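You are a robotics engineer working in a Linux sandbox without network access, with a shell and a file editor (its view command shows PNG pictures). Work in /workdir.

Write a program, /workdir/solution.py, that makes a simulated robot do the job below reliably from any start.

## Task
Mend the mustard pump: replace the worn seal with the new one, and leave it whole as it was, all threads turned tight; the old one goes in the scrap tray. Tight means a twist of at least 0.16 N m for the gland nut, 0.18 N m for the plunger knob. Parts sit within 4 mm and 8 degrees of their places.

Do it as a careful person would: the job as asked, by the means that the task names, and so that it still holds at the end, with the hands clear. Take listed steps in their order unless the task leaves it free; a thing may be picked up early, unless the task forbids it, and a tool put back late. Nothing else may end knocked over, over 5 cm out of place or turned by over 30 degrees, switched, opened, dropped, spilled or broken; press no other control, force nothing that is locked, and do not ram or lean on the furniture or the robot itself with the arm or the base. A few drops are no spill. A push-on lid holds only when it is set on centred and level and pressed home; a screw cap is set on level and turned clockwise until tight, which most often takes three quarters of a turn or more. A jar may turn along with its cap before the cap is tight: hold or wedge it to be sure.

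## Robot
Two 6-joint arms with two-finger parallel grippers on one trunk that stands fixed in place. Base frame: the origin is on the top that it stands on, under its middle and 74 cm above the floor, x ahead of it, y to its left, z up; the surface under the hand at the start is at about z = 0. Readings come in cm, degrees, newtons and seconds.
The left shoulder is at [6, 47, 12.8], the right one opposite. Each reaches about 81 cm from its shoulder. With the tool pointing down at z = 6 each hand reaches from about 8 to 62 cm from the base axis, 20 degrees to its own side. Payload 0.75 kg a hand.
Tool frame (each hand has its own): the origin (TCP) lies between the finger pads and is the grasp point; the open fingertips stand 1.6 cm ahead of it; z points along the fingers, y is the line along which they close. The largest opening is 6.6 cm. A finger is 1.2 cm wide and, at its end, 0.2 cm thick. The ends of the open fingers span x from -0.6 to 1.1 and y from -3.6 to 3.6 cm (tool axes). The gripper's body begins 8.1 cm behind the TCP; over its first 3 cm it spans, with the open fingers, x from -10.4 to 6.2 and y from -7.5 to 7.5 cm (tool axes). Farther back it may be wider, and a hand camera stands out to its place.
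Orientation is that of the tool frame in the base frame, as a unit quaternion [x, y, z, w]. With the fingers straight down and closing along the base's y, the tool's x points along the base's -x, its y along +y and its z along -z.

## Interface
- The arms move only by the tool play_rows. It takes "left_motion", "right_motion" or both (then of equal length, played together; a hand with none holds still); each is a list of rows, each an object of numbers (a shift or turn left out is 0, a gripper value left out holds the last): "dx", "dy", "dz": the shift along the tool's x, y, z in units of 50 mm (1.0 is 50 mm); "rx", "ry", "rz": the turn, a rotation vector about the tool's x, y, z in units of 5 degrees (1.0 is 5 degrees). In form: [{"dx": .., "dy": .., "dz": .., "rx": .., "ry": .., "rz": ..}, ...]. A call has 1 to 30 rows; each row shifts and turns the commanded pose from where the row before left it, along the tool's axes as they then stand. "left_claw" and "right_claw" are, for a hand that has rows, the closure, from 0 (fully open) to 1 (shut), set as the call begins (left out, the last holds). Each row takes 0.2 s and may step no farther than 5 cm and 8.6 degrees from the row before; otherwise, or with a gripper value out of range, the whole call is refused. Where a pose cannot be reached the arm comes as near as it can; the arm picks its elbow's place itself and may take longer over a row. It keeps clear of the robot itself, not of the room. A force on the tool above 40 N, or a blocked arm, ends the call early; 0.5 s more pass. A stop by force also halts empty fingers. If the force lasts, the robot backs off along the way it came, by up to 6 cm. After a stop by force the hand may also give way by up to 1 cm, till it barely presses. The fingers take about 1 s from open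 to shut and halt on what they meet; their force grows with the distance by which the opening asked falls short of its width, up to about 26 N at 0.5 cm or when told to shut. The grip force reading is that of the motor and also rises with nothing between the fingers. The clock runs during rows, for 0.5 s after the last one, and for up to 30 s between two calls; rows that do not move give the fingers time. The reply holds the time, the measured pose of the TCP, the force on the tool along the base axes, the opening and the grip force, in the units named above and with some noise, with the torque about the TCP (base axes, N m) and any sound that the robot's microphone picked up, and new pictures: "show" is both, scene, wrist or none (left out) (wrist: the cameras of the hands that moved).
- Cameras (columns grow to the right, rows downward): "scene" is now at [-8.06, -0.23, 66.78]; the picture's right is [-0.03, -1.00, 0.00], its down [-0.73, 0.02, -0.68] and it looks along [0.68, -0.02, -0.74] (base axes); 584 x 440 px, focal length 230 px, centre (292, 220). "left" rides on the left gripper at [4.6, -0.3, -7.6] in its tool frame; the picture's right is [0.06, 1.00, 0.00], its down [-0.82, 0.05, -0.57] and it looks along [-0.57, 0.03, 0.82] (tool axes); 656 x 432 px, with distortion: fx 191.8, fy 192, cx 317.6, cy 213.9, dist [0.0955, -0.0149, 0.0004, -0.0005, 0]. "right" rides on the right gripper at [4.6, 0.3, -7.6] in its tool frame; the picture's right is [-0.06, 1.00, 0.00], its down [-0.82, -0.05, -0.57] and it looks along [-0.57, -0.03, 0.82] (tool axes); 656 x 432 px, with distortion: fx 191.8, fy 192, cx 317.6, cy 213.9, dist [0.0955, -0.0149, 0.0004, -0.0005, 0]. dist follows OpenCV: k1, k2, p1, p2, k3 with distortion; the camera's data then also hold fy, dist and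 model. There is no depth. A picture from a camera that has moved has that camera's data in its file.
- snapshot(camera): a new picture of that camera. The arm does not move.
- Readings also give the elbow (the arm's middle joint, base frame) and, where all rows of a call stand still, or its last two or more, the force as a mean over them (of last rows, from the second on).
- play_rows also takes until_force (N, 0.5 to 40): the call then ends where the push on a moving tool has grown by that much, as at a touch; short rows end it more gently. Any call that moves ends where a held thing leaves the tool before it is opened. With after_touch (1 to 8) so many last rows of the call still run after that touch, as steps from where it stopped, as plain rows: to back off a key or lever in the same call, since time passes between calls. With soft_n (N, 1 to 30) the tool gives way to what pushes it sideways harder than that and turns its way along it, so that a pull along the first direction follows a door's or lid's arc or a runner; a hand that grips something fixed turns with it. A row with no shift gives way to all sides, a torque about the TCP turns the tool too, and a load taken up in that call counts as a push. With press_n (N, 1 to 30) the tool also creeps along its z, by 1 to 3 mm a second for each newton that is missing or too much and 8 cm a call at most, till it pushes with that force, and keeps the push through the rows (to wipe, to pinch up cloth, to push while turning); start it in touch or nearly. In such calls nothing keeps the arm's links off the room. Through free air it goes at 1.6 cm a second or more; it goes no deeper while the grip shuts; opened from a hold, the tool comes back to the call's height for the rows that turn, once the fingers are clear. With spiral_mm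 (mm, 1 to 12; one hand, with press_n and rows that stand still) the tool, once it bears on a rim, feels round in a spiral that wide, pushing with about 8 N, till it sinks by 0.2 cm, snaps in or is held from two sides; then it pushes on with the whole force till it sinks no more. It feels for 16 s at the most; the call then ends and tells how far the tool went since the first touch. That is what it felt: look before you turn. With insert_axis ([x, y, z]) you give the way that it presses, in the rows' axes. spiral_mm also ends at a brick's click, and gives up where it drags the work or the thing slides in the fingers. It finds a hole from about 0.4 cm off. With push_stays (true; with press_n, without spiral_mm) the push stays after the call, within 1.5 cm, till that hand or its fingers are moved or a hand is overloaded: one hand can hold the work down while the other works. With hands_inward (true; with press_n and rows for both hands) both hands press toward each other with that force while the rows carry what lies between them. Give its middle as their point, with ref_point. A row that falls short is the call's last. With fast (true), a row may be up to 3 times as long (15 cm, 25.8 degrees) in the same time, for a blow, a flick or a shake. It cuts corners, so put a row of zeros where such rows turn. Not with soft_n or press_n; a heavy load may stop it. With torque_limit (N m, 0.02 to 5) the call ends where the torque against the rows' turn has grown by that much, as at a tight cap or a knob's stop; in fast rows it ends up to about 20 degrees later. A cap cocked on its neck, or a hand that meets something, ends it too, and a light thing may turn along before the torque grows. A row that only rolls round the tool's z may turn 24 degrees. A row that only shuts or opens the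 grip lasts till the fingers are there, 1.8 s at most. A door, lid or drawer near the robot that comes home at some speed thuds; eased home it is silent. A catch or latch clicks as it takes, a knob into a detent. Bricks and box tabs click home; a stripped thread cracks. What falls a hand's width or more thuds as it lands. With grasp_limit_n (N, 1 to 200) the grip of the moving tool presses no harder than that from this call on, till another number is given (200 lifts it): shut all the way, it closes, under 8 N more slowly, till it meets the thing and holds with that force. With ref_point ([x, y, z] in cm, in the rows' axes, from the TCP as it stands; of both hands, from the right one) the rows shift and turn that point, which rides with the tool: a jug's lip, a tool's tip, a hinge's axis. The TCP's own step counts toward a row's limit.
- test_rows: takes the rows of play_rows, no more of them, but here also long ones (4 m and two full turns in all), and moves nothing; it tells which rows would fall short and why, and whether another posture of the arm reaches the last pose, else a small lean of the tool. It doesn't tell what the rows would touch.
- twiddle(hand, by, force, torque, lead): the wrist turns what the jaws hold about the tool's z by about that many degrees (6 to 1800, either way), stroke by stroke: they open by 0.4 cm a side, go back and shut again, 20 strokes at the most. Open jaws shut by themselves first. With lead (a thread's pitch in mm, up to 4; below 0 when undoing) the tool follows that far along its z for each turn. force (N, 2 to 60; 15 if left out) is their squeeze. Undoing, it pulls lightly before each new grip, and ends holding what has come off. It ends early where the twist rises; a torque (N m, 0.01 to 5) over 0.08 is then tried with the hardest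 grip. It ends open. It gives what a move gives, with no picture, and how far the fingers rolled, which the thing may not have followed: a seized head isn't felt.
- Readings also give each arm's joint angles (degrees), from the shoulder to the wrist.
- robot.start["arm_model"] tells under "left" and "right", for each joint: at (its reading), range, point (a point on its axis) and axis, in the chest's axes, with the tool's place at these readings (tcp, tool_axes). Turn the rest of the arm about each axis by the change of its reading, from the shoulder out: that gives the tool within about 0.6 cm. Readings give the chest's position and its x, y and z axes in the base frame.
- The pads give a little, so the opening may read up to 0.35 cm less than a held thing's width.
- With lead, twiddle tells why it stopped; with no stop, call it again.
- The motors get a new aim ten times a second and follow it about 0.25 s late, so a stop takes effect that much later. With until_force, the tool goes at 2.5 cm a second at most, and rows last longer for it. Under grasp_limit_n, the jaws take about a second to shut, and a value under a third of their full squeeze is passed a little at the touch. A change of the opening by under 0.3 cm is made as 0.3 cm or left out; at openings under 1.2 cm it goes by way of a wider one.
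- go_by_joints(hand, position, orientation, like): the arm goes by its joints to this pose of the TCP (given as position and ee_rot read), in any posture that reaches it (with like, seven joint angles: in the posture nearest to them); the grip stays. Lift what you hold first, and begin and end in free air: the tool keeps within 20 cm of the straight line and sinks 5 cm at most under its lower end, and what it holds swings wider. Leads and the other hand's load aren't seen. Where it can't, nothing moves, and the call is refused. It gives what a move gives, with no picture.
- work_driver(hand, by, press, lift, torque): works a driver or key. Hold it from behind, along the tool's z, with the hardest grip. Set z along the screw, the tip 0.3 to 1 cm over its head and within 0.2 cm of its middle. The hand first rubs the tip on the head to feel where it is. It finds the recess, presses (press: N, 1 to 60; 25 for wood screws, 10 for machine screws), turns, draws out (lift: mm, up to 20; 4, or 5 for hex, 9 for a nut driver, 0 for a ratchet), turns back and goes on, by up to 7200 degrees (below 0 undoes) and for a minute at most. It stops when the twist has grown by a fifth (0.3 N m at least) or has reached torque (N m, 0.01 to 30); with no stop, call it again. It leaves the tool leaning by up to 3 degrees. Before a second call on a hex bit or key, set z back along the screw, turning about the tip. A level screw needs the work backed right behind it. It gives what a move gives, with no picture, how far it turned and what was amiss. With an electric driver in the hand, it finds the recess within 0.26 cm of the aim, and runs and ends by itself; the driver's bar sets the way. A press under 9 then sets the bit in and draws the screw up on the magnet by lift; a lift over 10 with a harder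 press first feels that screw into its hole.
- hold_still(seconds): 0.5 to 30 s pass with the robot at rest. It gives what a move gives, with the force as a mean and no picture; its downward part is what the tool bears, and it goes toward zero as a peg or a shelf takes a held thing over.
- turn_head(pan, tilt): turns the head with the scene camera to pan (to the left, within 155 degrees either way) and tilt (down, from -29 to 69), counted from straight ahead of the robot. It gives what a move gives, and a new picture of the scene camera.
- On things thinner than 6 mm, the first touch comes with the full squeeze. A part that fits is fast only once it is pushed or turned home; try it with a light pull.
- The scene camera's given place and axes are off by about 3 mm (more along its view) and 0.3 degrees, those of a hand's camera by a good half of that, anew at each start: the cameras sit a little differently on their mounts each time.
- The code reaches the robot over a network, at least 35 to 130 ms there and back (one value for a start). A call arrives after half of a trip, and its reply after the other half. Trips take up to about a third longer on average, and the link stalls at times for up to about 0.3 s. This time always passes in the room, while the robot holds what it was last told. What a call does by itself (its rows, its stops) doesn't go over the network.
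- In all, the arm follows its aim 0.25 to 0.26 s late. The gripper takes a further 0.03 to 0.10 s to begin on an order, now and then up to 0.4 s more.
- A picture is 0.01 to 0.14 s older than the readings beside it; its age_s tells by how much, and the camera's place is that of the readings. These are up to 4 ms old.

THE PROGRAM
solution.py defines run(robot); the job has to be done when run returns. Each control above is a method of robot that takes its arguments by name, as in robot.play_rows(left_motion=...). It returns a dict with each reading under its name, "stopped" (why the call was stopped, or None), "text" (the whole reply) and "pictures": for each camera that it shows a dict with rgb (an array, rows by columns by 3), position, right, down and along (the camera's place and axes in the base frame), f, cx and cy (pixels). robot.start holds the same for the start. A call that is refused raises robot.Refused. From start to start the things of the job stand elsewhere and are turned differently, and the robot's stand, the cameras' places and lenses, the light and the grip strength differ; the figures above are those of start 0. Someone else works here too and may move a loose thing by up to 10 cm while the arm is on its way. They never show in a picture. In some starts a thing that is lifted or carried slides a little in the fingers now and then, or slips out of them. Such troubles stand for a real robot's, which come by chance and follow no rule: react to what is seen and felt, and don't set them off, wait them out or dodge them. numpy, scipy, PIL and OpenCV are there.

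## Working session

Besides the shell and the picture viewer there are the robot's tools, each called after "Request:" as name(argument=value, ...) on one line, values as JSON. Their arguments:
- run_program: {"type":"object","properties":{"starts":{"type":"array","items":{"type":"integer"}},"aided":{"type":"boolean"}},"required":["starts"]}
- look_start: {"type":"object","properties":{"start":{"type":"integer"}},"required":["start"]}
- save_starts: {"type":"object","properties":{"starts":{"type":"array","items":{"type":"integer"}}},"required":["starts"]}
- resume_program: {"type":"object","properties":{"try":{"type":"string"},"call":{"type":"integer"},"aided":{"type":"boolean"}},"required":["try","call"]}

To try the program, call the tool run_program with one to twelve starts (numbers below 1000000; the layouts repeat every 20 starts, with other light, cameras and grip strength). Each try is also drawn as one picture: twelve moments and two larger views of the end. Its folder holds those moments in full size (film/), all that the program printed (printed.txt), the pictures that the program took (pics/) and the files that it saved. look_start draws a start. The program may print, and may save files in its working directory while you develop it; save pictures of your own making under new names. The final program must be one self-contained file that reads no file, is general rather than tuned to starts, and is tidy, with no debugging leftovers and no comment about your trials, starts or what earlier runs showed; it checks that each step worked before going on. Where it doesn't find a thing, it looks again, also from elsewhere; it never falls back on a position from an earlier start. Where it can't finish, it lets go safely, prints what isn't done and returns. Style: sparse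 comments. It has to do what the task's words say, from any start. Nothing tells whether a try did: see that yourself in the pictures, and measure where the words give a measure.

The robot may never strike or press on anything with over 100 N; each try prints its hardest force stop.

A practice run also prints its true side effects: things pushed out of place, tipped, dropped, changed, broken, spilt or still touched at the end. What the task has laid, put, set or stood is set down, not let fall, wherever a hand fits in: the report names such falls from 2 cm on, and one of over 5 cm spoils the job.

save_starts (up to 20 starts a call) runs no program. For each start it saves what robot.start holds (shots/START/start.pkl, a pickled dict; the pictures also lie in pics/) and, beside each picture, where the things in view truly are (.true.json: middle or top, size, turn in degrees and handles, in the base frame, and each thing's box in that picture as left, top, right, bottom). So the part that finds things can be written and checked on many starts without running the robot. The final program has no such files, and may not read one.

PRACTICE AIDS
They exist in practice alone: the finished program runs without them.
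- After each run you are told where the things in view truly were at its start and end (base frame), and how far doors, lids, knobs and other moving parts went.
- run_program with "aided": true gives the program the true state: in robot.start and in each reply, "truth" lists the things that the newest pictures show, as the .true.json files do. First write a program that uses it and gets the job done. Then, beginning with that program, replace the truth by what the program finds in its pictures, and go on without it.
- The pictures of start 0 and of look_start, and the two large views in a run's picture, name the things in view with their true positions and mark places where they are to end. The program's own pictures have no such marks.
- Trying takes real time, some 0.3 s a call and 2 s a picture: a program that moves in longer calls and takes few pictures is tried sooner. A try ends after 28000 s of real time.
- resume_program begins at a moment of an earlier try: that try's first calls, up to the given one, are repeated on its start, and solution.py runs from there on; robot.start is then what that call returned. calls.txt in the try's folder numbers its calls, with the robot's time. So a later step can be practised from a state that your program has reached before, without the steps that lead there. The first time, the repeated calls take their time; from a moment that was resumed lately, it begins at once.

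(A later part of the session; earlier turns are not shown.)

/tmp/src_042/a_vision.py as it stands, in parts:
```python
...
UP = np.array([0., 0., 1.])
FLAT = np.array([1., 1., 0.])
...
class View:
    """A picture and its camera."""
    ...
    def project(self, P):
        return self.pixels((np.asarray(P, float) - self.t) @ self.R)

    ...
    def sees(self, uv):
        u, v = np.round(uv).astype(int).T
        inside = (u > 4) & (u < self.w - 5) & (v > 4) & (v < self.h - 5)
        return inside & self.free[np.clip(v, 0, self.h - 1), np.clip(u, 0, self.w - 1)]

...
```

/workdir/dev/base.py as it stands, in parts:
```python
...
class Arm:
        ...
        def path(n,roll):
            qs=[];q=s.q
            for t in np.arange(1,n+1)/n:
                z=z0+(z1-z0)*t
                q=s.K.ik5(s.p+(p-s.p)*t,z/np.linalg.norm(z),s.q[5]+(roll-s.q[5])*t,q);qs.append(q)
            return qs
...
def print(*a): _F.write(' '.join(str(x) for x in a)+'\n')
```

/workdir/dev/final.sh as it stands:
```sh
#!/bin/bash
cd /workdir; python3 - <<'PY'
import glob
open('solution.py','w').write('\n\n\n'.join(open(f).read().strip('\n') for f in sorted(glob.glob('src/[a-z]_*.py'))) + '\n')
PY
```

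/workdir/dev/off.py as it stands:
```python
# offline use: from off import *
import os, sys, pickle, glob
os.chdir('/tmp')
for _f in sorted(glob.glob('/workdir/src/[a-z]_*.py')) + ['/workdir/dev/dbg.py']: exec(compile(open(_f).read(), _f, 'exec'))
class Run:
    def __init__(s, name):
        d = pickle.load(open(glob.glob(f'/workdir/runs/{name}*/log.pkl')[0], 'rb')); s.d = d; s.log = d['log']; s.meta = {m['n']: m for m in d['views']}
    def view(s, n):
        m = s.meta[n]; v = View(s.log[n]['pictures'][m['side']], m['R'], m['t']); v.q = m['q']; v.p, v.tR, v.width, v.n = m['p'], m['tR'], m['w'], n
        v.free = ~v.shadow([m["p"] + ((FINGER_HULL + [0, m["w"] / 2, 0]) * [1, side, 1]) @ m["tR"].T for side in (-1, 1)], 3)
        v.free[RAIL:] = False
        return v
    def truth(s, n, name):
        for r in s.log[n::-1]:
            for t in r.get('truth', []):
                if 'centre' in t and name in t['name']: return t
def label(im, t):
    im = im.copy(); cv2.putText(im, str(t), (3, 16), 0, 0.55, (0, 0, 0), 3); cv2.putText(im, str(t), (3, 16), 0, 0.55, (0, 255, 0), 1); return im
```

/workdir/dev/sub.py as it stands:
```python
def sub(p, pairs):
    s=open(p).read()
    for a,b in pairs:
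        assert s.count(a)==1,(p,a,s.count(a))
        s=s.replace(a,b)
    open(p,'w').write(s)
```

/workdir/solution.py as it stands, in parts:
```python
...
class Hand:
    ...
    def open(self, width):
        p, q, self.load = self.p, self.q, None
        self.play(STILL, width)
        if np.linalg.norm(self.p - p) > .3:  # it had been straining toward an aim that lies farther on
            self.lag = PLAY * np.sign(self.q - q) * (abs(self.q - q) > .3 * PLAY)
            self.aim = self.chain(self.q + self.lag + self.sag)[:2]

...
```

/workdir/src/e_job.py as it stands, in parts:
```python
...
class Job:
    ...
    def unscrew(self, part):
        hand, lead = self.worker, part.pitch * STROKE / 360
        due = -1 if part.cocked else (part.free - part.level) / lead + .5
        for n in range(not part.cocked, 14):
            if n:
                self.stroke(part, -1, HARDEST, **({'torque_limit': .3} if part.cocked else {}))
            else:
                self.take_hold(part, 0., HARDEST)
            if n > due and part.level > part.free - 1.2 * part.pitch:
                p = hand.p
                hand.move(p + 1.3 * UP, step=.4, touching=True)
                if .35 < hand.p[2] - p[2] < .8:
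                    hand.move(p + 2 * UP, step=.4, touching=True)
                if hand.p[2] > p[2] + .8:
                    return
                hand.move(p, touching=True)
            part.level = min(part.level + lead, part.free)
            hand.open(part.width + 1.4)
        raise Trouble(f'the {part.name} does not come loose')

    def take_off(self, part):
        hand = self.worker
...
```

Request:
resume_program(try="043_start183", call=466, aided=true)

```text
start 183: the program ran to its end; ended at 1137 s after 130 calls; force stops 0; side effects: none; picture: runs/044_start183/film.png
truly, at the start (base frame, cm): new seal middle [38.2, -7.8, 0.5], turned 36.0 degrees; return spring middle [24.5, -8.0, 17.3], turned -90.0 degrees; gland nut middle [24.5, -8.0, 13.4], turned -90.0 degrees; plunger knob middle [24.5, -8.0, 20.4], turned -90.0 degrees; scrap tray top [21.5, 20.0, 0.4], turned -90.0 degrees; mustard pump middle [22.3, -8.0, 10.4], turned -90.0 degrees; scrap tray middle [21.5, 20.0, 1.3], turned -90.0 degrees; peg board middle [21.5, -32.0, 0.8], turned -90.0 degrees; leaflet middle [52.4, -36.6, 13.3], turned -104.0 degrees
truly, at the end (base frame, cm): return spring middle [24.5, -8.0, 17.3], turned -24.0 degrees; gland nut middle [24.5, -8.0, 13.4], turned -52.0 degrees; plunger knob middle [24.5, -8.0, 20.4], turned 1.0 degrees; worn seal middle [21.9, 20.0, 0.9], turned -29.0 degrees; scrap tray top [21.5, 20.0, 0.4], turned -90.0 degrees; peg board middle [21.5, -32.0, 0.8], turned -90.0 degrees; leaflet middle [52.4, -36.6, 13.3], turned -104.0 degrees; scrap tray middle [21.5, 20.0, 1.3], turned -90.0 degrees
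DONE
calls 131 time 1136.6
```

```bash
cd /workdir; cat > /tmp/p46.py <<'EOF'
import sys; sys.path.insert(0,'/workdir/dev')
from sub import sub
sub('/workdir/src/e_job.py',[
("""        hand.open(part.width + 1.4)
        return most > part.tight + .11
""","""        hand.open(part.width + 1.4)
        print(f'The {part.name} was turned with a twist of {most:.2f} N m.')
        return most > part.tight + .11
"""),
])
EOF
python3 /tmp/p46.py; dev/final.sh; python3 -m py_compile solution.py; wc -l solution.py; grep -n "truth\|open(\(['\"]\)\|pickle\|dbg" solution.py; md5sum solution.py; cp solution.py /tmp/final_045.py
```

```text
1605 solution.py
d730dde8394c825a9973121fe465639d  solution.py
```

Request:
run_program(starts=[200,201,202,203,204,205,206,207,208,209,210,211])

```text
start 200: the program ran to its end; ended at 1040 s after 511 calls; force stops 0; side effects: none; picture: runs/045_start200/film.png
truly, at the start (base frame, cm): new seal middle [36.1, -32.2, 0.5], turned -52.0 degrees; return spring middle [29.5, -3.0, 17.3], turned -90.0 degrees; gland nut middle [29.5, -3.0, 13.4], turned -90.0 degrees; plunger knob middle [29.5, -3.0, 20.4], turned -90.0 degrees; scrap tray top [26.5, 25.0, 0.4], turned -90.0 degrees; mustard pump middle [27.3, -3.0, 10.4], turned -90.0 degrees; peg board middle [26.5, -27.0, 0.8], turned -90.0 degrees; scrap tray middle [26.5, 25.0, 1.3], turned -90.0 degrees; leaflet middle [60.4, -23.6, 13.3], turned -98.0 degrees
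truly, at the end (base frame, cm): return spring middle [29.4, -3.4, 17.3], turned -27.0 degrees; gland nut middle [29.5, -3.2, 13.4], turned -119.0 degrees; plunger knob middle [29.5, -3.2, 20.4], turned -119.0 degrees; worn seal middle [26.5, 25.2, 0.9], turned 37.0 degrees; scrap tray top [26.5, 25.0, 0.4], turned -90.0 degrees; peg board middle [26.5, -27.0, 0.8], turned -90.0 degrees; scrap tray middle [26.5, 25.0, 1.3], turned -90.0 degrees
The gland nut was turned with a twist of 0.33 N m.
The plunger knob was turned with a twist of 0.32 N m.
The pump is mended and the worn seal is in the tray.

start 201: the program ran to its end; ended at 925 s after 493 calls; force stops 0; side effects: none; picture: runs/045_start201/film.png
truly, at the start (base frame, cm): new seal middle [12.9, -19.4, 0.5], turned 132.0 degrees; return spring middle [29.5, -3.0, 17.3], turned -90.0 degrees; gland nut middle [29.5, -3.0, 13.4], turned -90.0 degrees; plunger knob middle [29.5, -3.0, 20.4], turned -90.0 degrees; scrap tray top [26.5, 25.0, 0.4], turned -90.0 degrees; mustard pump middle [27.3, -3.0, 10.4], turned -90.0 degrees; peg board middle [26.5, -27.0, 0.8], turned -90.0 degrees; scrap tray middle [26.5, 25.0, 1.3], turned -90.0 degrees; leaflet middle [63.5, -26.1, 13.3], turned -98.0 degrees
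truly, at the end (base frame, cm): return spring middle [29.9, -2.9, 17.3], turned -38.0 degrees; gland nut middle [29.9, -3.0, 13.4], turned -60.0 degrees; plunger knob middle [29.9, -3.0, 20.4], turned -103.0 degrees; worn seal middle [26.2, 24.8, 0.9], turned 42.0 degrees; scrap tray top [26.5, 25.0, 0.4], turned -90.0 degrees; peg board middle [26.5, -27.0, 0.8], turned -90.0 degrees; scrap tray middle [26.5, 25.0, 1.3], turned -90.0 degrees
The gland nut was turned with a twist of 0.45 N m.
The plunger knob was turned with a twist of 0.32 N m.
The pump is mended and the worn seal is in the tray.

start 202: the program ran to its end; ended at 947 s after 504 calls; force stops 0; side effects: none; picture: runs/045_start202/film.png
truly, at the start (base frame, cm): new seal middle [34.2, -11.4, 0.5], turned 93.0 degrees; return spring middle [29.5, 2.0, 17.3], turned -90.0 degrees; gland nut middle [29.5, 2.0, 13.4], turned -90.0 degrees; plunger knob middle [29.5, 2.0, 20.4], turned -90.0 degrees; scrap tray top [26.5, 30.0, 0.4], turned -90.0 degrees; mustard pump middle [27.3, 2.0, 10.4], turned -90.0 degrees; scrap tray middle [26.5, 30.0, 1.3], turned -90.0 degrees; peg board middle [26.5, -22.0, 0.8], turned -90.0 degrees
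truly, at the end (base frame, cm): return spring middle [28.7, 1.8, 17.3], turned -33.0 degrees; gland nut middle [28.7, 2.0, 13.4], turned -123.0 degrees; plunger knob middle [28.7, 2.0, 20.4], turned -94.0 degrees; worn seal middle [26.6, 30.3, 0.9], turned -17.0 degrees; scrap tray top [26.5, 30.0, 0.4], turned -90.0 degrees; scrap tray middle [26.5, 30.0, 1.3], turned -90.0 degrees; peg board middle [26.5, -22.0, 0.8], turned -90.0 degrees
The gland nut was turned with a twist of 0.33 N m.
The plunger knob was turned with a twist of 0.30 N m.
The pump is mended and the worn seal is in the tray.

start 203: the program ran to its end; ended at 993 s after 526 calls; force stops 0; side effects: none; picture: runs/045_start203/film.png
truly, at the start (base frame, cm): new seal middle [38.2, -7.8, 0.5], turned 36.0 degrees; return spring middle [24.5, -8.0, 17.3], turned -90.0 degrees; gland nut middle [24.5, -8.0, 13.4], turned -90.0 degrees; plunger knob middle [24.5, -8.0, 20.4], turned -90.0 degrees; scrap tray top [21.5, 20.0, 0.4], turned -90.0 degrees; mustard pump middle [22.3, -8.0, 10.4], turned -90.0 degrees; peg board middle [21.5, -32.0, 0.8], turned -90.0 degrees; leaflet middle [52.4, -36.6, 13.3], turned -104.0 degrees; scrap tray middle [21.5, 20.0, 1.3], turned -90.0 degrees
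truly, at the end (base frame, cm): return spring middle [24.6, -7.8, 17.3], turned -28.0 degrees; gland nut middle [24.6, -8.0, 13.4], turned -61.0 degrees; plunger knob middle [24.6, -8.0, 20.4], turned -82.0 degrees; worn seal middle [21.3, 19.8, 0.9], turned -30.0 degrees; scrap tray top [21.5, 20.0, 0.4], turned -90.0 degrees; peg board middle [21.5, -32.0, 0.8], turned -90.0 degrees; leaflet middle [52.4, -36.6, 13.3], turned -104.0 degrees; scrap tray middle [21.5, 20.0, 1.3], turned -90.0 degrees
The gland nut was turned with a twist of 0.32 N m.
The plunger knob was turned with a twist of 0.35 N m.
The pump is mended and the worn seal is in the tray.

start 204: the program ran to its end; ended at 906 s after 478 calls; force stops 0; side effects: none; picture: runs/045_start204/film.png
truly, at the start (base frame, cm): new seal middle [17.8, -15.2, 0.5], turned -150.0 degrees; return spring middle [29.5, 2.0, 17.3], turned -90.0 degrees; gland nut middle [29.5, 2.0, 13.4], turned -90.0 degrees; plunger knob middle [29.5, 2.0, 20.4], turned -90.0 degrees; scrap tray top [26.5, 30.0, 0.4], turned -90.0 degrees; mustard pump middle [27.3, 2.0, 10.4], turned -90.0 degrees; peg board middle [26.5, -22.0, 0.8], turned -90.0 degrees; scrap tray middle [26.5, 30.0, 1.3], turned -90.0 degrees; leaflet middle [46.3, -34.8, 13.3], turned -78.0 degrees
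truly, at the end (base frame, cm): return spring middle [29.5, 2.1, 17.3], turned -26.0 degrees; gland nut middle [29.5, 2.0, 13.4], turned -73.0 degrees; plunger knob middle [29.5, 2.0, 20.4], turned -98.0 degrees; worn seal middle [26.8, 30.2, 0.9], turned -30.0 degrees; scrap tray top [26.5, 30.0, 0.4], turned -90.0 degrees; leaflet middle [46.3, -34.8, 13.3], turned -78.0 degrees; scrap tray middle [26.5, 30.0, 1.3], turned -90.0 degrees; peg board middle [26.5, -22.0, 0.8], turned -90.0 degrees
The gland nut was turned with a twist of 0.35 N m.
The plunger knob was turned with a twist of 0.29 N m.
The pump is mended and the worn seal is in the tray.

start 205: the program ran to its end; ended at 983 s after 503 calls; force stops 0; side effects: none; picture: runs/045_start205/film.png
truly, at the start (base frame, cm): new seal middle [20.4, -27.3, 1.3], turned -35.0 degrees; return spring middle [29.5, -8.0, 17.3], turned -90.0 degrees; gland nut middle [29.5, -8.0, 13.4], turned -90.0 degrees; plunger knob middle [29.5, -8.0, 20.4], turned -90.0 degrees; scrap tray top [26.5, 20.0, 0.4], turned -90.0 degrees; leaflet middle [45.0, -39.1, 13.3], turned -88.0 degrees; mustard pump middle [27.3, -8.0, 10.4], turned -90.0 degrees; peg board middle [22.6, -30.3, 0.8], turned -80.0 degrees; scrap tray middle [26.5, 20.0, 1.3], turned -90.0 degrees
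truly, at the end (base frame, cm): return spring middle [29.8, -8.1, 17.3], turned -10.0 degrees; gland nut middle [29.8, -8.0, 13.4], turned -98.0 degrees; plunger knob middle [29.8, -8.0, 20.4], turned -109.0 degrees; worn seal middle [25.6, 20.7, 0.9], turned -35.0 degrees; scrap tray top [26.5, 20.0, 0.4], turned -90.0 degrees; leaflet middle [45.0, -39.1, 13.3], turned -88.0 degrees; peg board middle [22.6, -29.6, 0.8], turned -80.0 degrees; scrap tray middle [26.5, 20.0, 1.3], turned -90.0 degrees
The gland nut was turned with a twist of 0.54 N m.
The plunger knob was turned with a twist of 0.33 N m.
The pump is mended and the worn seal is in the tray.

start 206: the program ran to its end; ended at 978 s after 502 calls; force stops 0; side effects: none; picture: runs/045_start206/film.png
truly, at the start (base frame, cm): new seal middle [34.7, -3.4, 0.5], turned -117.0 degrees; return spring middle [24.5, 2.0, 17.3], turned -90.0 degrees; gland nut middle [24.5, 2.0, 13.4], turned -90.0 degrees; plunger knob middle [24.5, 2.0, 20.4], turned -90.0 degrees; scrap tray top [21.5, 30.0, 0.4], turned -90.0 degrees; mustard pump middle [22.3, 2.0, 10.4], turned -90.0 degrees; leaflet middle [52.2, -29.9, 13.3], turned -105.0 degrees; scrap tray middle [21.5, 30.0, 1.3], turned -90.0 degrees; peg board middle [21.5, -22.0, 0.8], turned -90.0 degrees
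truly, at the end (base frame, cm): return spring middle [24.8, 2.1, 17.3], turned -25.0 degrees; gland nut middle [24.6, 2.1, 13.4], turned -55.0 degrees; plunger knob middle [24.6, 2.1, 20.4], turned -99.0 degrees; worn seal middle [21.3, 30.1, 0.9], turned -16.0 degrees; scrap tray top [21.6, 30.0, 0.4], turned -90.0 degrees; scrap tray middle [21.6, 30.0, 1.3], turned -90.0 degrees; leaflet middle [52.2, -29.9, 13.3], turned -105.0 degrees; peg board middle [21.5, -22.0, 0.8], turned -90.0 degrees
The gland nut was turned with a twist of 0.33 N m.
The plunger knob was turned with a twist of 0.34 N m.
The pump is mended and the worn seal is in the tray.

start 207: the program ran to its end; ended at 893 s after 479 calls; force stops 0; side effects: none; picture: runs/045_start207/film.png
truly, at the start (base frame, cm): new seal middle [22.8, -29.5, 0.5], turned 41.0 degrees; return spring middle [29.5, 2.0, 17.3], turned -90.0 degrees; gland nut middle [29.5, 2.0, 13.4], turned -90.0 degrees; plunger knob middle [29.5, 2.0, 20.4], turned -90.0 degrees; scrap tray top [26.5, 30.0, 0.4], turned -90.0 degrees; mustard pump middle [27.3, 2.0, 10.4], turned -90.0 degrees; peg board middle [26.5, -22.0, 0.8], turned -90.0 degrees; scrap tray middle [26.5, 30.0, 1.3], turned -90.0 degrees
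truly, at the end (base frame, cm): return spring middle [29.2, 2.0, 17.3], turned -28.0 degrees; gland nut middle [29.1, 2.0, 13.4], turned -128.0 degrees; plunger knob middle [29.1, 2.0, 20.4], turned -82.0 degrees; worn seal middle [26.2, 29.6, 0.9], turned -25.0 degrees; scrap tray top [26.5, 30.0, 0.4], turned -90.0 degrees; scrap tray middle [26.5, 30.0, 1.3], turned -90.0 degrees; peg board middle [26.5, -22.0, 0.8], turned -90.0 degrees
The gland nut was turned with a twist of 0.34 N m.
The plunger knob was turned with a twist of 0.35 N m.
The pump is mended and the worn seal is in the tray.

start 208: the program ran to its end; ended at 943 s after 491 calls; force stops 0; side effects: none; picture: runs/045_start208/film.png
truly, at the start (base frame, cm): new seal middle [30.5, -16.2, 0.5], turned -64.0 degrees; return spring middle [29.5, -3.0, 17.3], turned -90.0 degrees; gland nut middle [29.5, -3.0, 13.4], turned -90.0 degrees; plunger knob middle [29.5, -3.0, 20.4], turned -90.0 degrees; scrap tray top [26.5, 25.0, 0.4], turned -90.0 degrees; mustard pump middle [27.3, -3.0, 10.4], turned -90.0 degrees; peg board middle [26.5, -27.0, 0.8], turned -90.0 degrees; scrap tray middle [26.5, 25.0, 1.3], turned -90.0 degrees
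truly, at the end (base frame, cm): return spring middle [29.5, -3.4, 17.3], turned -27.0 degrees; gland nut middle [29.7, -3.3, 13.4], turned -80.0 degrees; plunger knob middle [29.7, -3.3, 20.4], turned -119.0 degrees; worn seal middle [26.7, 25.1, 0.9], turned 2.0 degrees; scrap tray top [26.5, 25.0, 0.4], turned -90.0 degrees; peg board middle [26.5, -27.0, 0.8], turned -90.0 degrees; scrap tray middle [26.5, 25.0, 1.3], turned -90.0 degrees; leaflet middle [60.5, -35.5, 13.3], turned -78.0 degrees
The gland nut was turned with a twist of 0.38 N m.
The plunger knob was turned with a twist of 0.35 N m.
The pump is mended and the worn seal is in the tray.

start 209: the program ran to its end; ended at 887 s after 473 calls; force stops 0; side effects: none; picture: runs/045_start209/film.png
truly, at the start (base frame, cm): new seal middle [42.6, -33.5, 0.5], turned 122.0 degrees; return spring middle [29.5, -8.0, 17.3], turned -90.0 degrees; gland nut middle [29.5, -8.0, 13.4], turned -90.0 degrees; plunger knob middle [29.5, -8.0, 20.4], turned -90.0 degrees; scrap tray top [26.5, 20.0, 0.4], turned -90.0 degrees; mustard pump middle [27.3, -8.0, 10.4], turned -90.0 degrees; peg board middle [26.5, -32.0, 0.8], turned -90.0 degrees; scrap tray middle [26.5, 20.0, 1.3], turned -90.0 degrees; leaflet middle [62.3, -37.0, 13.3], turned -83.0 degrees
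truly, at the end (base frame, cm): return spring middle [29.5, -8.1, 17.3], turned -30.0 degrees; gland nut middle [29.4, -8.0, 13.4], turned -91.0 degrees; plunger knob middle [29.4, -8.0, 20.4], turned -121.0 degrees; worn seal middle [27.3, 20.4, 0.9], turned -163.0 degrees; scrap tray top [26.5, 20.0, 0.4], turned -90.0 degrees; peg board middle [26.5, -32.0, 0.8], turned -90.0 degrees; scrap tray middle [26.5, 20.0, 1.3], turned -90.0 degrees; leaflet middle [62.3, -37.0, 13.3], turned -83.0 degrees
The gland nut was turned with a twist of 0.33 N m.
The plunger knob was turned with a twist of 0.39 N m.
The pump is mended and the worn seal is in the tray.

start 210: the program ran to its end; ended at 1003 s after 496 calls; force stops 0; side effects: none; picture: runs/045_start210/film.png
truly, at the start (base frame, cm): new seal middle [12.6, -23.9, 0.9], turned 111.0 degrees; return spring middle [29.5, -3.0, 17.3], turned -90.0 degrees; gland nut middle [29.5, -3.0, 13.4], turned -90.0 degrees; plunger knob middle [29.5, -3.0, 20.4], turned -90.0 degrees; scrap tray top [26.5, 25.0, 0.4], turned -90.0 degrees; mustard pump middle [27.3, -3.0, 10.4], turned -90.0 degrees; peg board middle [17.1, -23.2, 0.8], turned -79.0 degrees; scrap tray middle [26.5, 25.0, 1.3], turned -90.0 degrees; leaflet middle [46.8, -42.7, 13.3], turned -106.0 degrees
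truly, at the end (base frame, cm): return spring middle [29.7, -3.1, 17.3], turned 44.0 degrees; gland nut middle [29.6, -3.2, 13.4], turned -46.0 degrees; plunger knob middle [29.6, -3.2, 20.4], turned -106.0 degrees; worn seal middle [25.6, 24.8, 0.9], turned 32.0 degrees; scrap tray top [26.5, 24.3, 0.4], turned -90.0 degrees; leaflet middle [46.8, -42.7, 13.3], turned -106.0 degrees; scrap tray middle [26.5, 24.3, 1.3], turned -90.0 degrees; peg board middle [17.1, -23.2, 0.8], turned -79.0 degrees
The gland nut was turned with a twist of 0.33 N m.
The plunger knob was turned with a twist of 0.35 N m.
The pump is mended and the worn seal is in the tray.

start 211: the program ran to its end; ended at 955 s after 485 calls; force stops 0; side effects: none; picture: runs/045_start211/film.png
truly, at the start (base frame, cm): new seal middle [5.2, -16.3, 0.5], turned 119.0 degrees; return spring middle [29.5, -3.0, 17.3], turned -90.0 degrees; gland nut middle [29.5, -3.0, 13.4], turned -90.0 degrees; plunger knob middle [29.5, -3.0, 20.4], turned -90.0 degrees; scrap tray top [26.5, 25.0, 0.4], turned -90.0 degrees; mustard pump middle [27.3, -3.0, 10.4], turned -90.0 degrees; peg board middle [26.5, -27.0, 0.8], turned -90.0 degrees; scrap tray middle [26.5, 25.0, 1.3], turned -90.0 degrees
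truly, at the end (base frame, cm): return spring middle [29.7, -3.2, 17.3], turned -128.0 degrees; gland nut middle [29.6, -3.1, 13.4], turned -63.0 degrees; plunger knob middle [29.6, -3.1, 20.4], turned -131.0 degrees; worn seal middle [26.4, 24.7, 0.9], turned -57.0 degrees; scrap tray top [26.5, 25.0, 0.4], turned -90.0 degrees; peg board middle [26.5, -27.0, 0.8], turned -90.0 degrees; scrap tray middle [26.5, 25.0, 1.3], turned -90.0 degrees; leaflet middle [59.7, -32.2, 13.3], turned -73.0 degrees
The gland nut was turned with a twist of 0.38 N m.
The plunger knob was turned with a twist of 0.35 N m.
The pump is mended and the worn seal is in the tray.
```

```bash
cd /workdir; md5sum solution.py /tmp/final_045.py; ls runs/045_start200; ls runs/045_start200/pics | wc -l; ls runs/045_start200/pics | head -8; ls runs/045_start200/film; cat runs/045_start200/printed.txt; sed -n 1,6p runs/045_start200/calls.txt
```

```text
d730dde8394c825a9973121fe465639d  solution.py
d730dde8394c825a9973121fe465639d  /tmp/final_045.py
calls.txt
film
film.png
pics
printed.txt
solution.py
178
000_left.json
000_left.png
000_right.json
000_right.png
000_scene.json
000_scene.png
004_scene.json
004_scene.png
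00_0s.png
01_38s.png
02_75s.png
03_115s.png
04_162s.png
05_240s.png
06_334s.png
07_464s.png
08_644s.png
09_764s.png
10_895s.png
11_1040s.png
The gland nut was turned with a twist of 0.33 N m.
The plunger knob was turned with a twist of 0.32 N m.
The pump is mended and the worn seal is in the tray.
1 4.3 s play_rows
2 8.7 s play_rows
3 9.9 s turn_head
4 13.6 s play_rows
5 14.4 s play_rows
6 16.5 s play_rows
```

View /workdir/runs/045_start200/film.png

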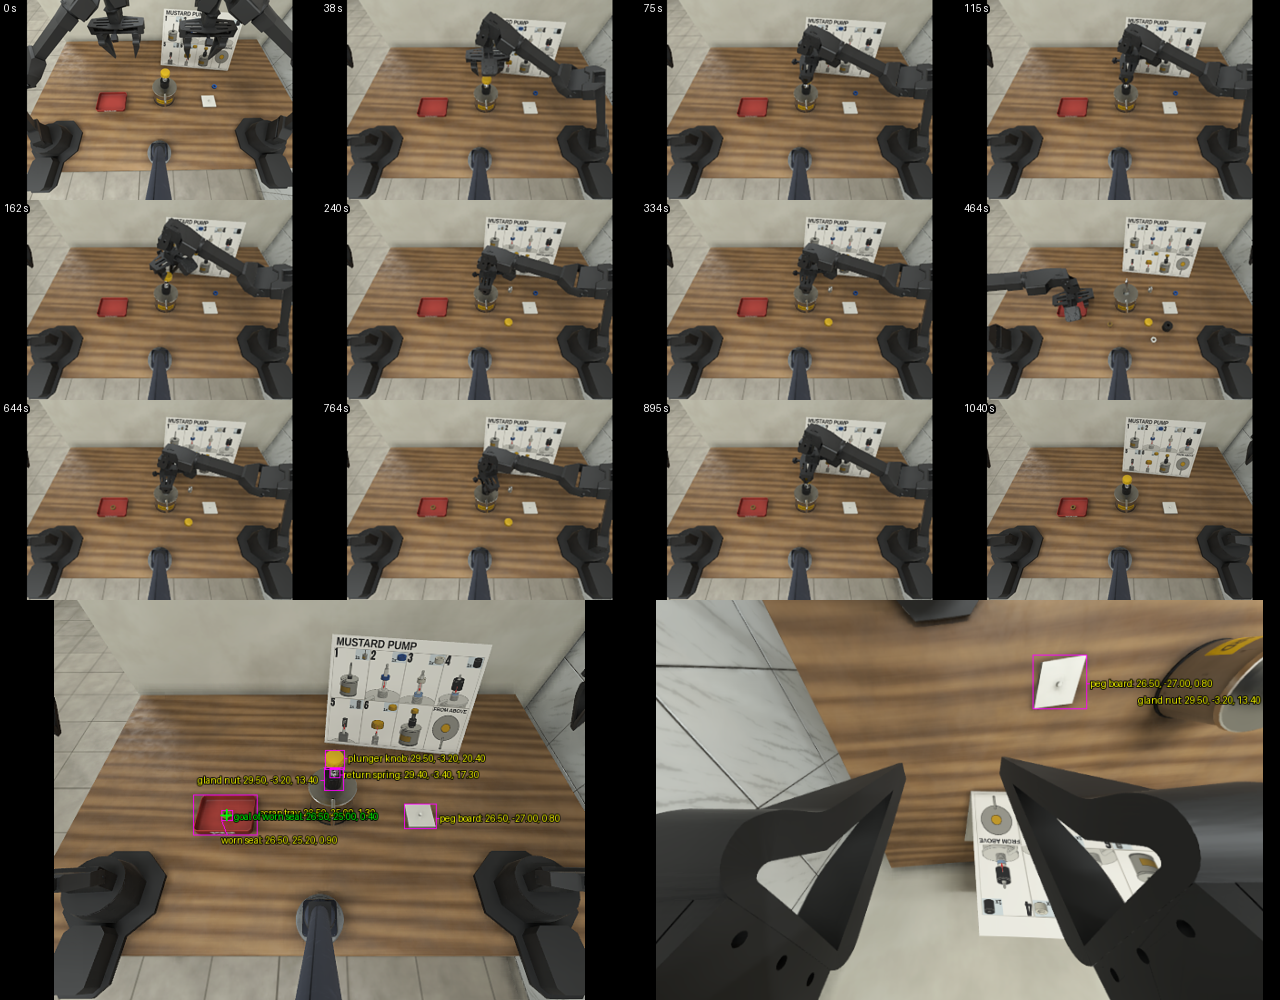

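```bash
cd /workdir; cat runs/045_start200/pics/004_scene.json | head -c 600; echo; cat > /tmp/chk.py <<'EOF'
import sys, glob, json, os
sys.path.insert(0,'/workdir/dev')
from off import *
def load(f):
    j=json.load(open(f)); j['rgb']=cv2.imread(f[:-5]+'.png')[...,::-1]
    return j
def crop(v,P,half,size=150):
    u=v.project(P); s=half*v.K[0,0]/np.linalg.norm(v.t-P)*1.25
    M=np.array([[size/2/s,0,size/2-u[0]*size/2/s],[0,size/2/s,size/2-u[1]*size/2/s]])
    return cv2.warpAffine(v.rgb[...,::-1].astype(np.uint8),M,(size,size),flags=cv2.INTER_CUBIC)
rows=[]
for spec in sys.argv[2:]:
    n,x,y=spec.split(':'); pump=np.array([float(x),float(y),0])
    d=glob.glob(f'/workdir/runs/{sys.argv[1]}_start{n}')[0]
    fs=sorted(f for f in glob.glob(d+'/pics/*.json') if 'scene' not in f and 'true' not in f)
    blue=[]; side=None
    for f in fs:
        j=load(f); v=View(j); out=np.linalg.norm((v.t-pump)*FLAT)
        if out<13 and v.t[2]>24:
            c=crop(v,pump+13.3*UP,2.2).astype(int)
            if ((c[...,0]-c[...,2])>40).sum()>150: blue.append((f,v))
        if out>15 and v.sees(v.project([pump+16*UP]))[0] and v.t[2]>26: side=(f,v)
    ims=[label(crop(v,pump+14*UP,4),n+' '+os.path.basename(f)[:3]) for f,v in blue[-3:]]
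    while len(ims)<3: ims.append(np.zeros((150,150,3),np.uint8))
    ims.append(label(crop(side[1],pump+15*UP,8),os.path.basename(side[0])[:3]))
    rows.append(np.hstack(ims))
if len(rows)%2: rows.append(rows[0]*0)
cv2.imwrite('/tmp/m.png',np.vstack([np.hstack(rows[i:i+2]) for i in range(0,len(rows),2)]))
EOF
python3 /tmp/chk.py 045 200:29.5:-3 201:29.7:-3 202:29:2 203:24.5:-8 204:29.5:2 205:29.6:-8 206:24.5:2 207:29.3:2 208:29.6:-3 209:29.5:-8 210:29.5:-3 211:29.5:-3
```

```text
{"position": [-9.12, -0.01, 65.38], "right": [-0.0016, -1.0, 0.0], "down": [-0.849, 0.0013, -0.5284], "along": [0.5284, -0.0008, -0.849], "f": 301.2, "cx": 292.0, "cy": 220.0, "age_s": 0.028}
```

View /tmp/m.png

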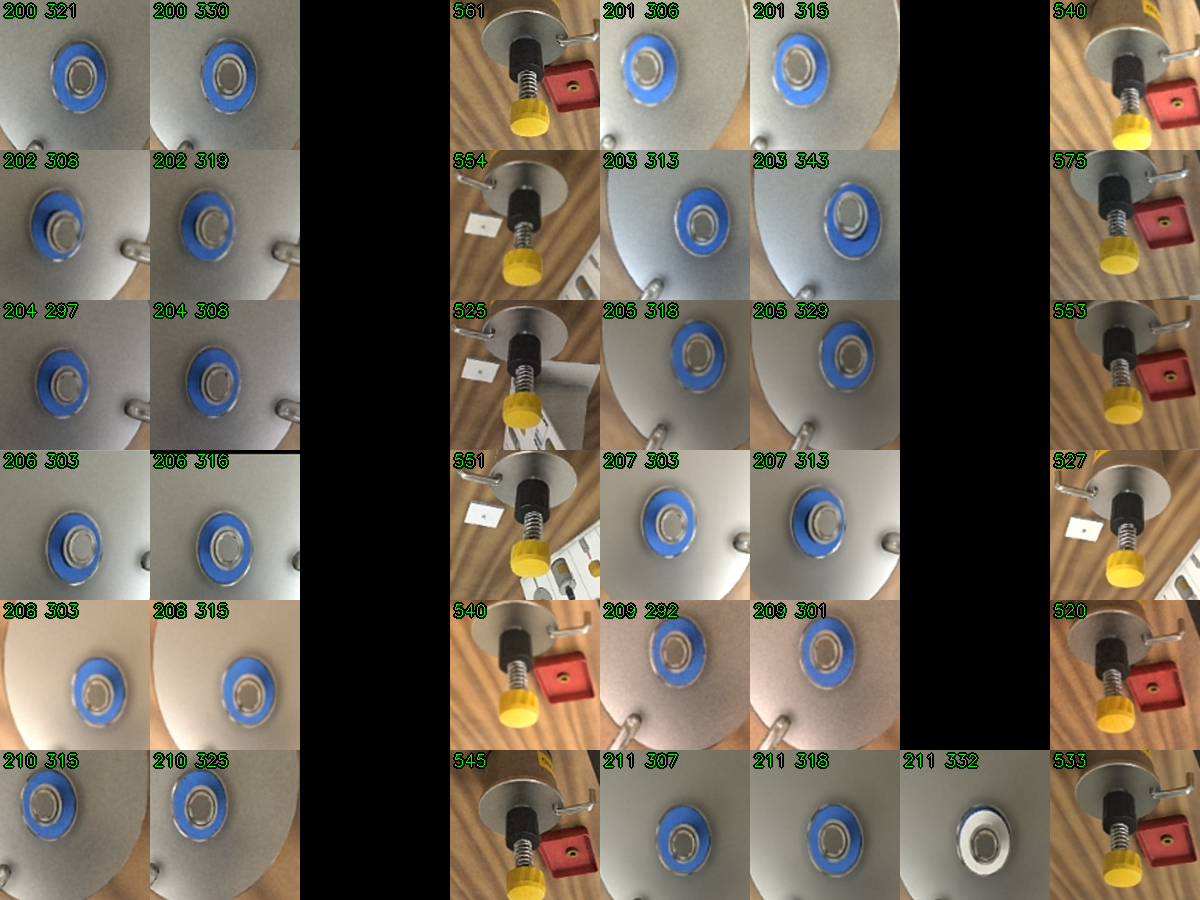

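```bash
cd /workdir; python3 - <<'EOF'
s=open('/tmp/chk.py').read()
s=s.replace("blue=[]; side=None","blue=[]; side=None; rod=[]")
s=s.replace("            if ((c[...,0]-c[...,2])>40).sum()>150: blue.append((f,v))",
"            if np.linalg.norm((v.t-pump)*FLAT)<3 and v.t[2]>29:\n                rod.append((f,v))\n                if ((c[...,0]-c[...,2])>40).sum()>1500: blue.append(len(rod)-1)")
s=s.replace("for f,v in blue[-3:]]","for f,v in rod[blue[-1]:blue[-1]+3]]")
open('/tmp/chk.py','w').write(s)
EOF
python3 /tmp/chk.py 045 200:29.5:-3 201:29.7:-3 202:29:2 203:24.5:-8 204:29.5:2 205:29.6:-8 206:24.5:2 207:29.3:2 208:29.6:-3 209:29.5:-8 210:29.5:-3 211:29.5:-3
```

```text
(no output)
```

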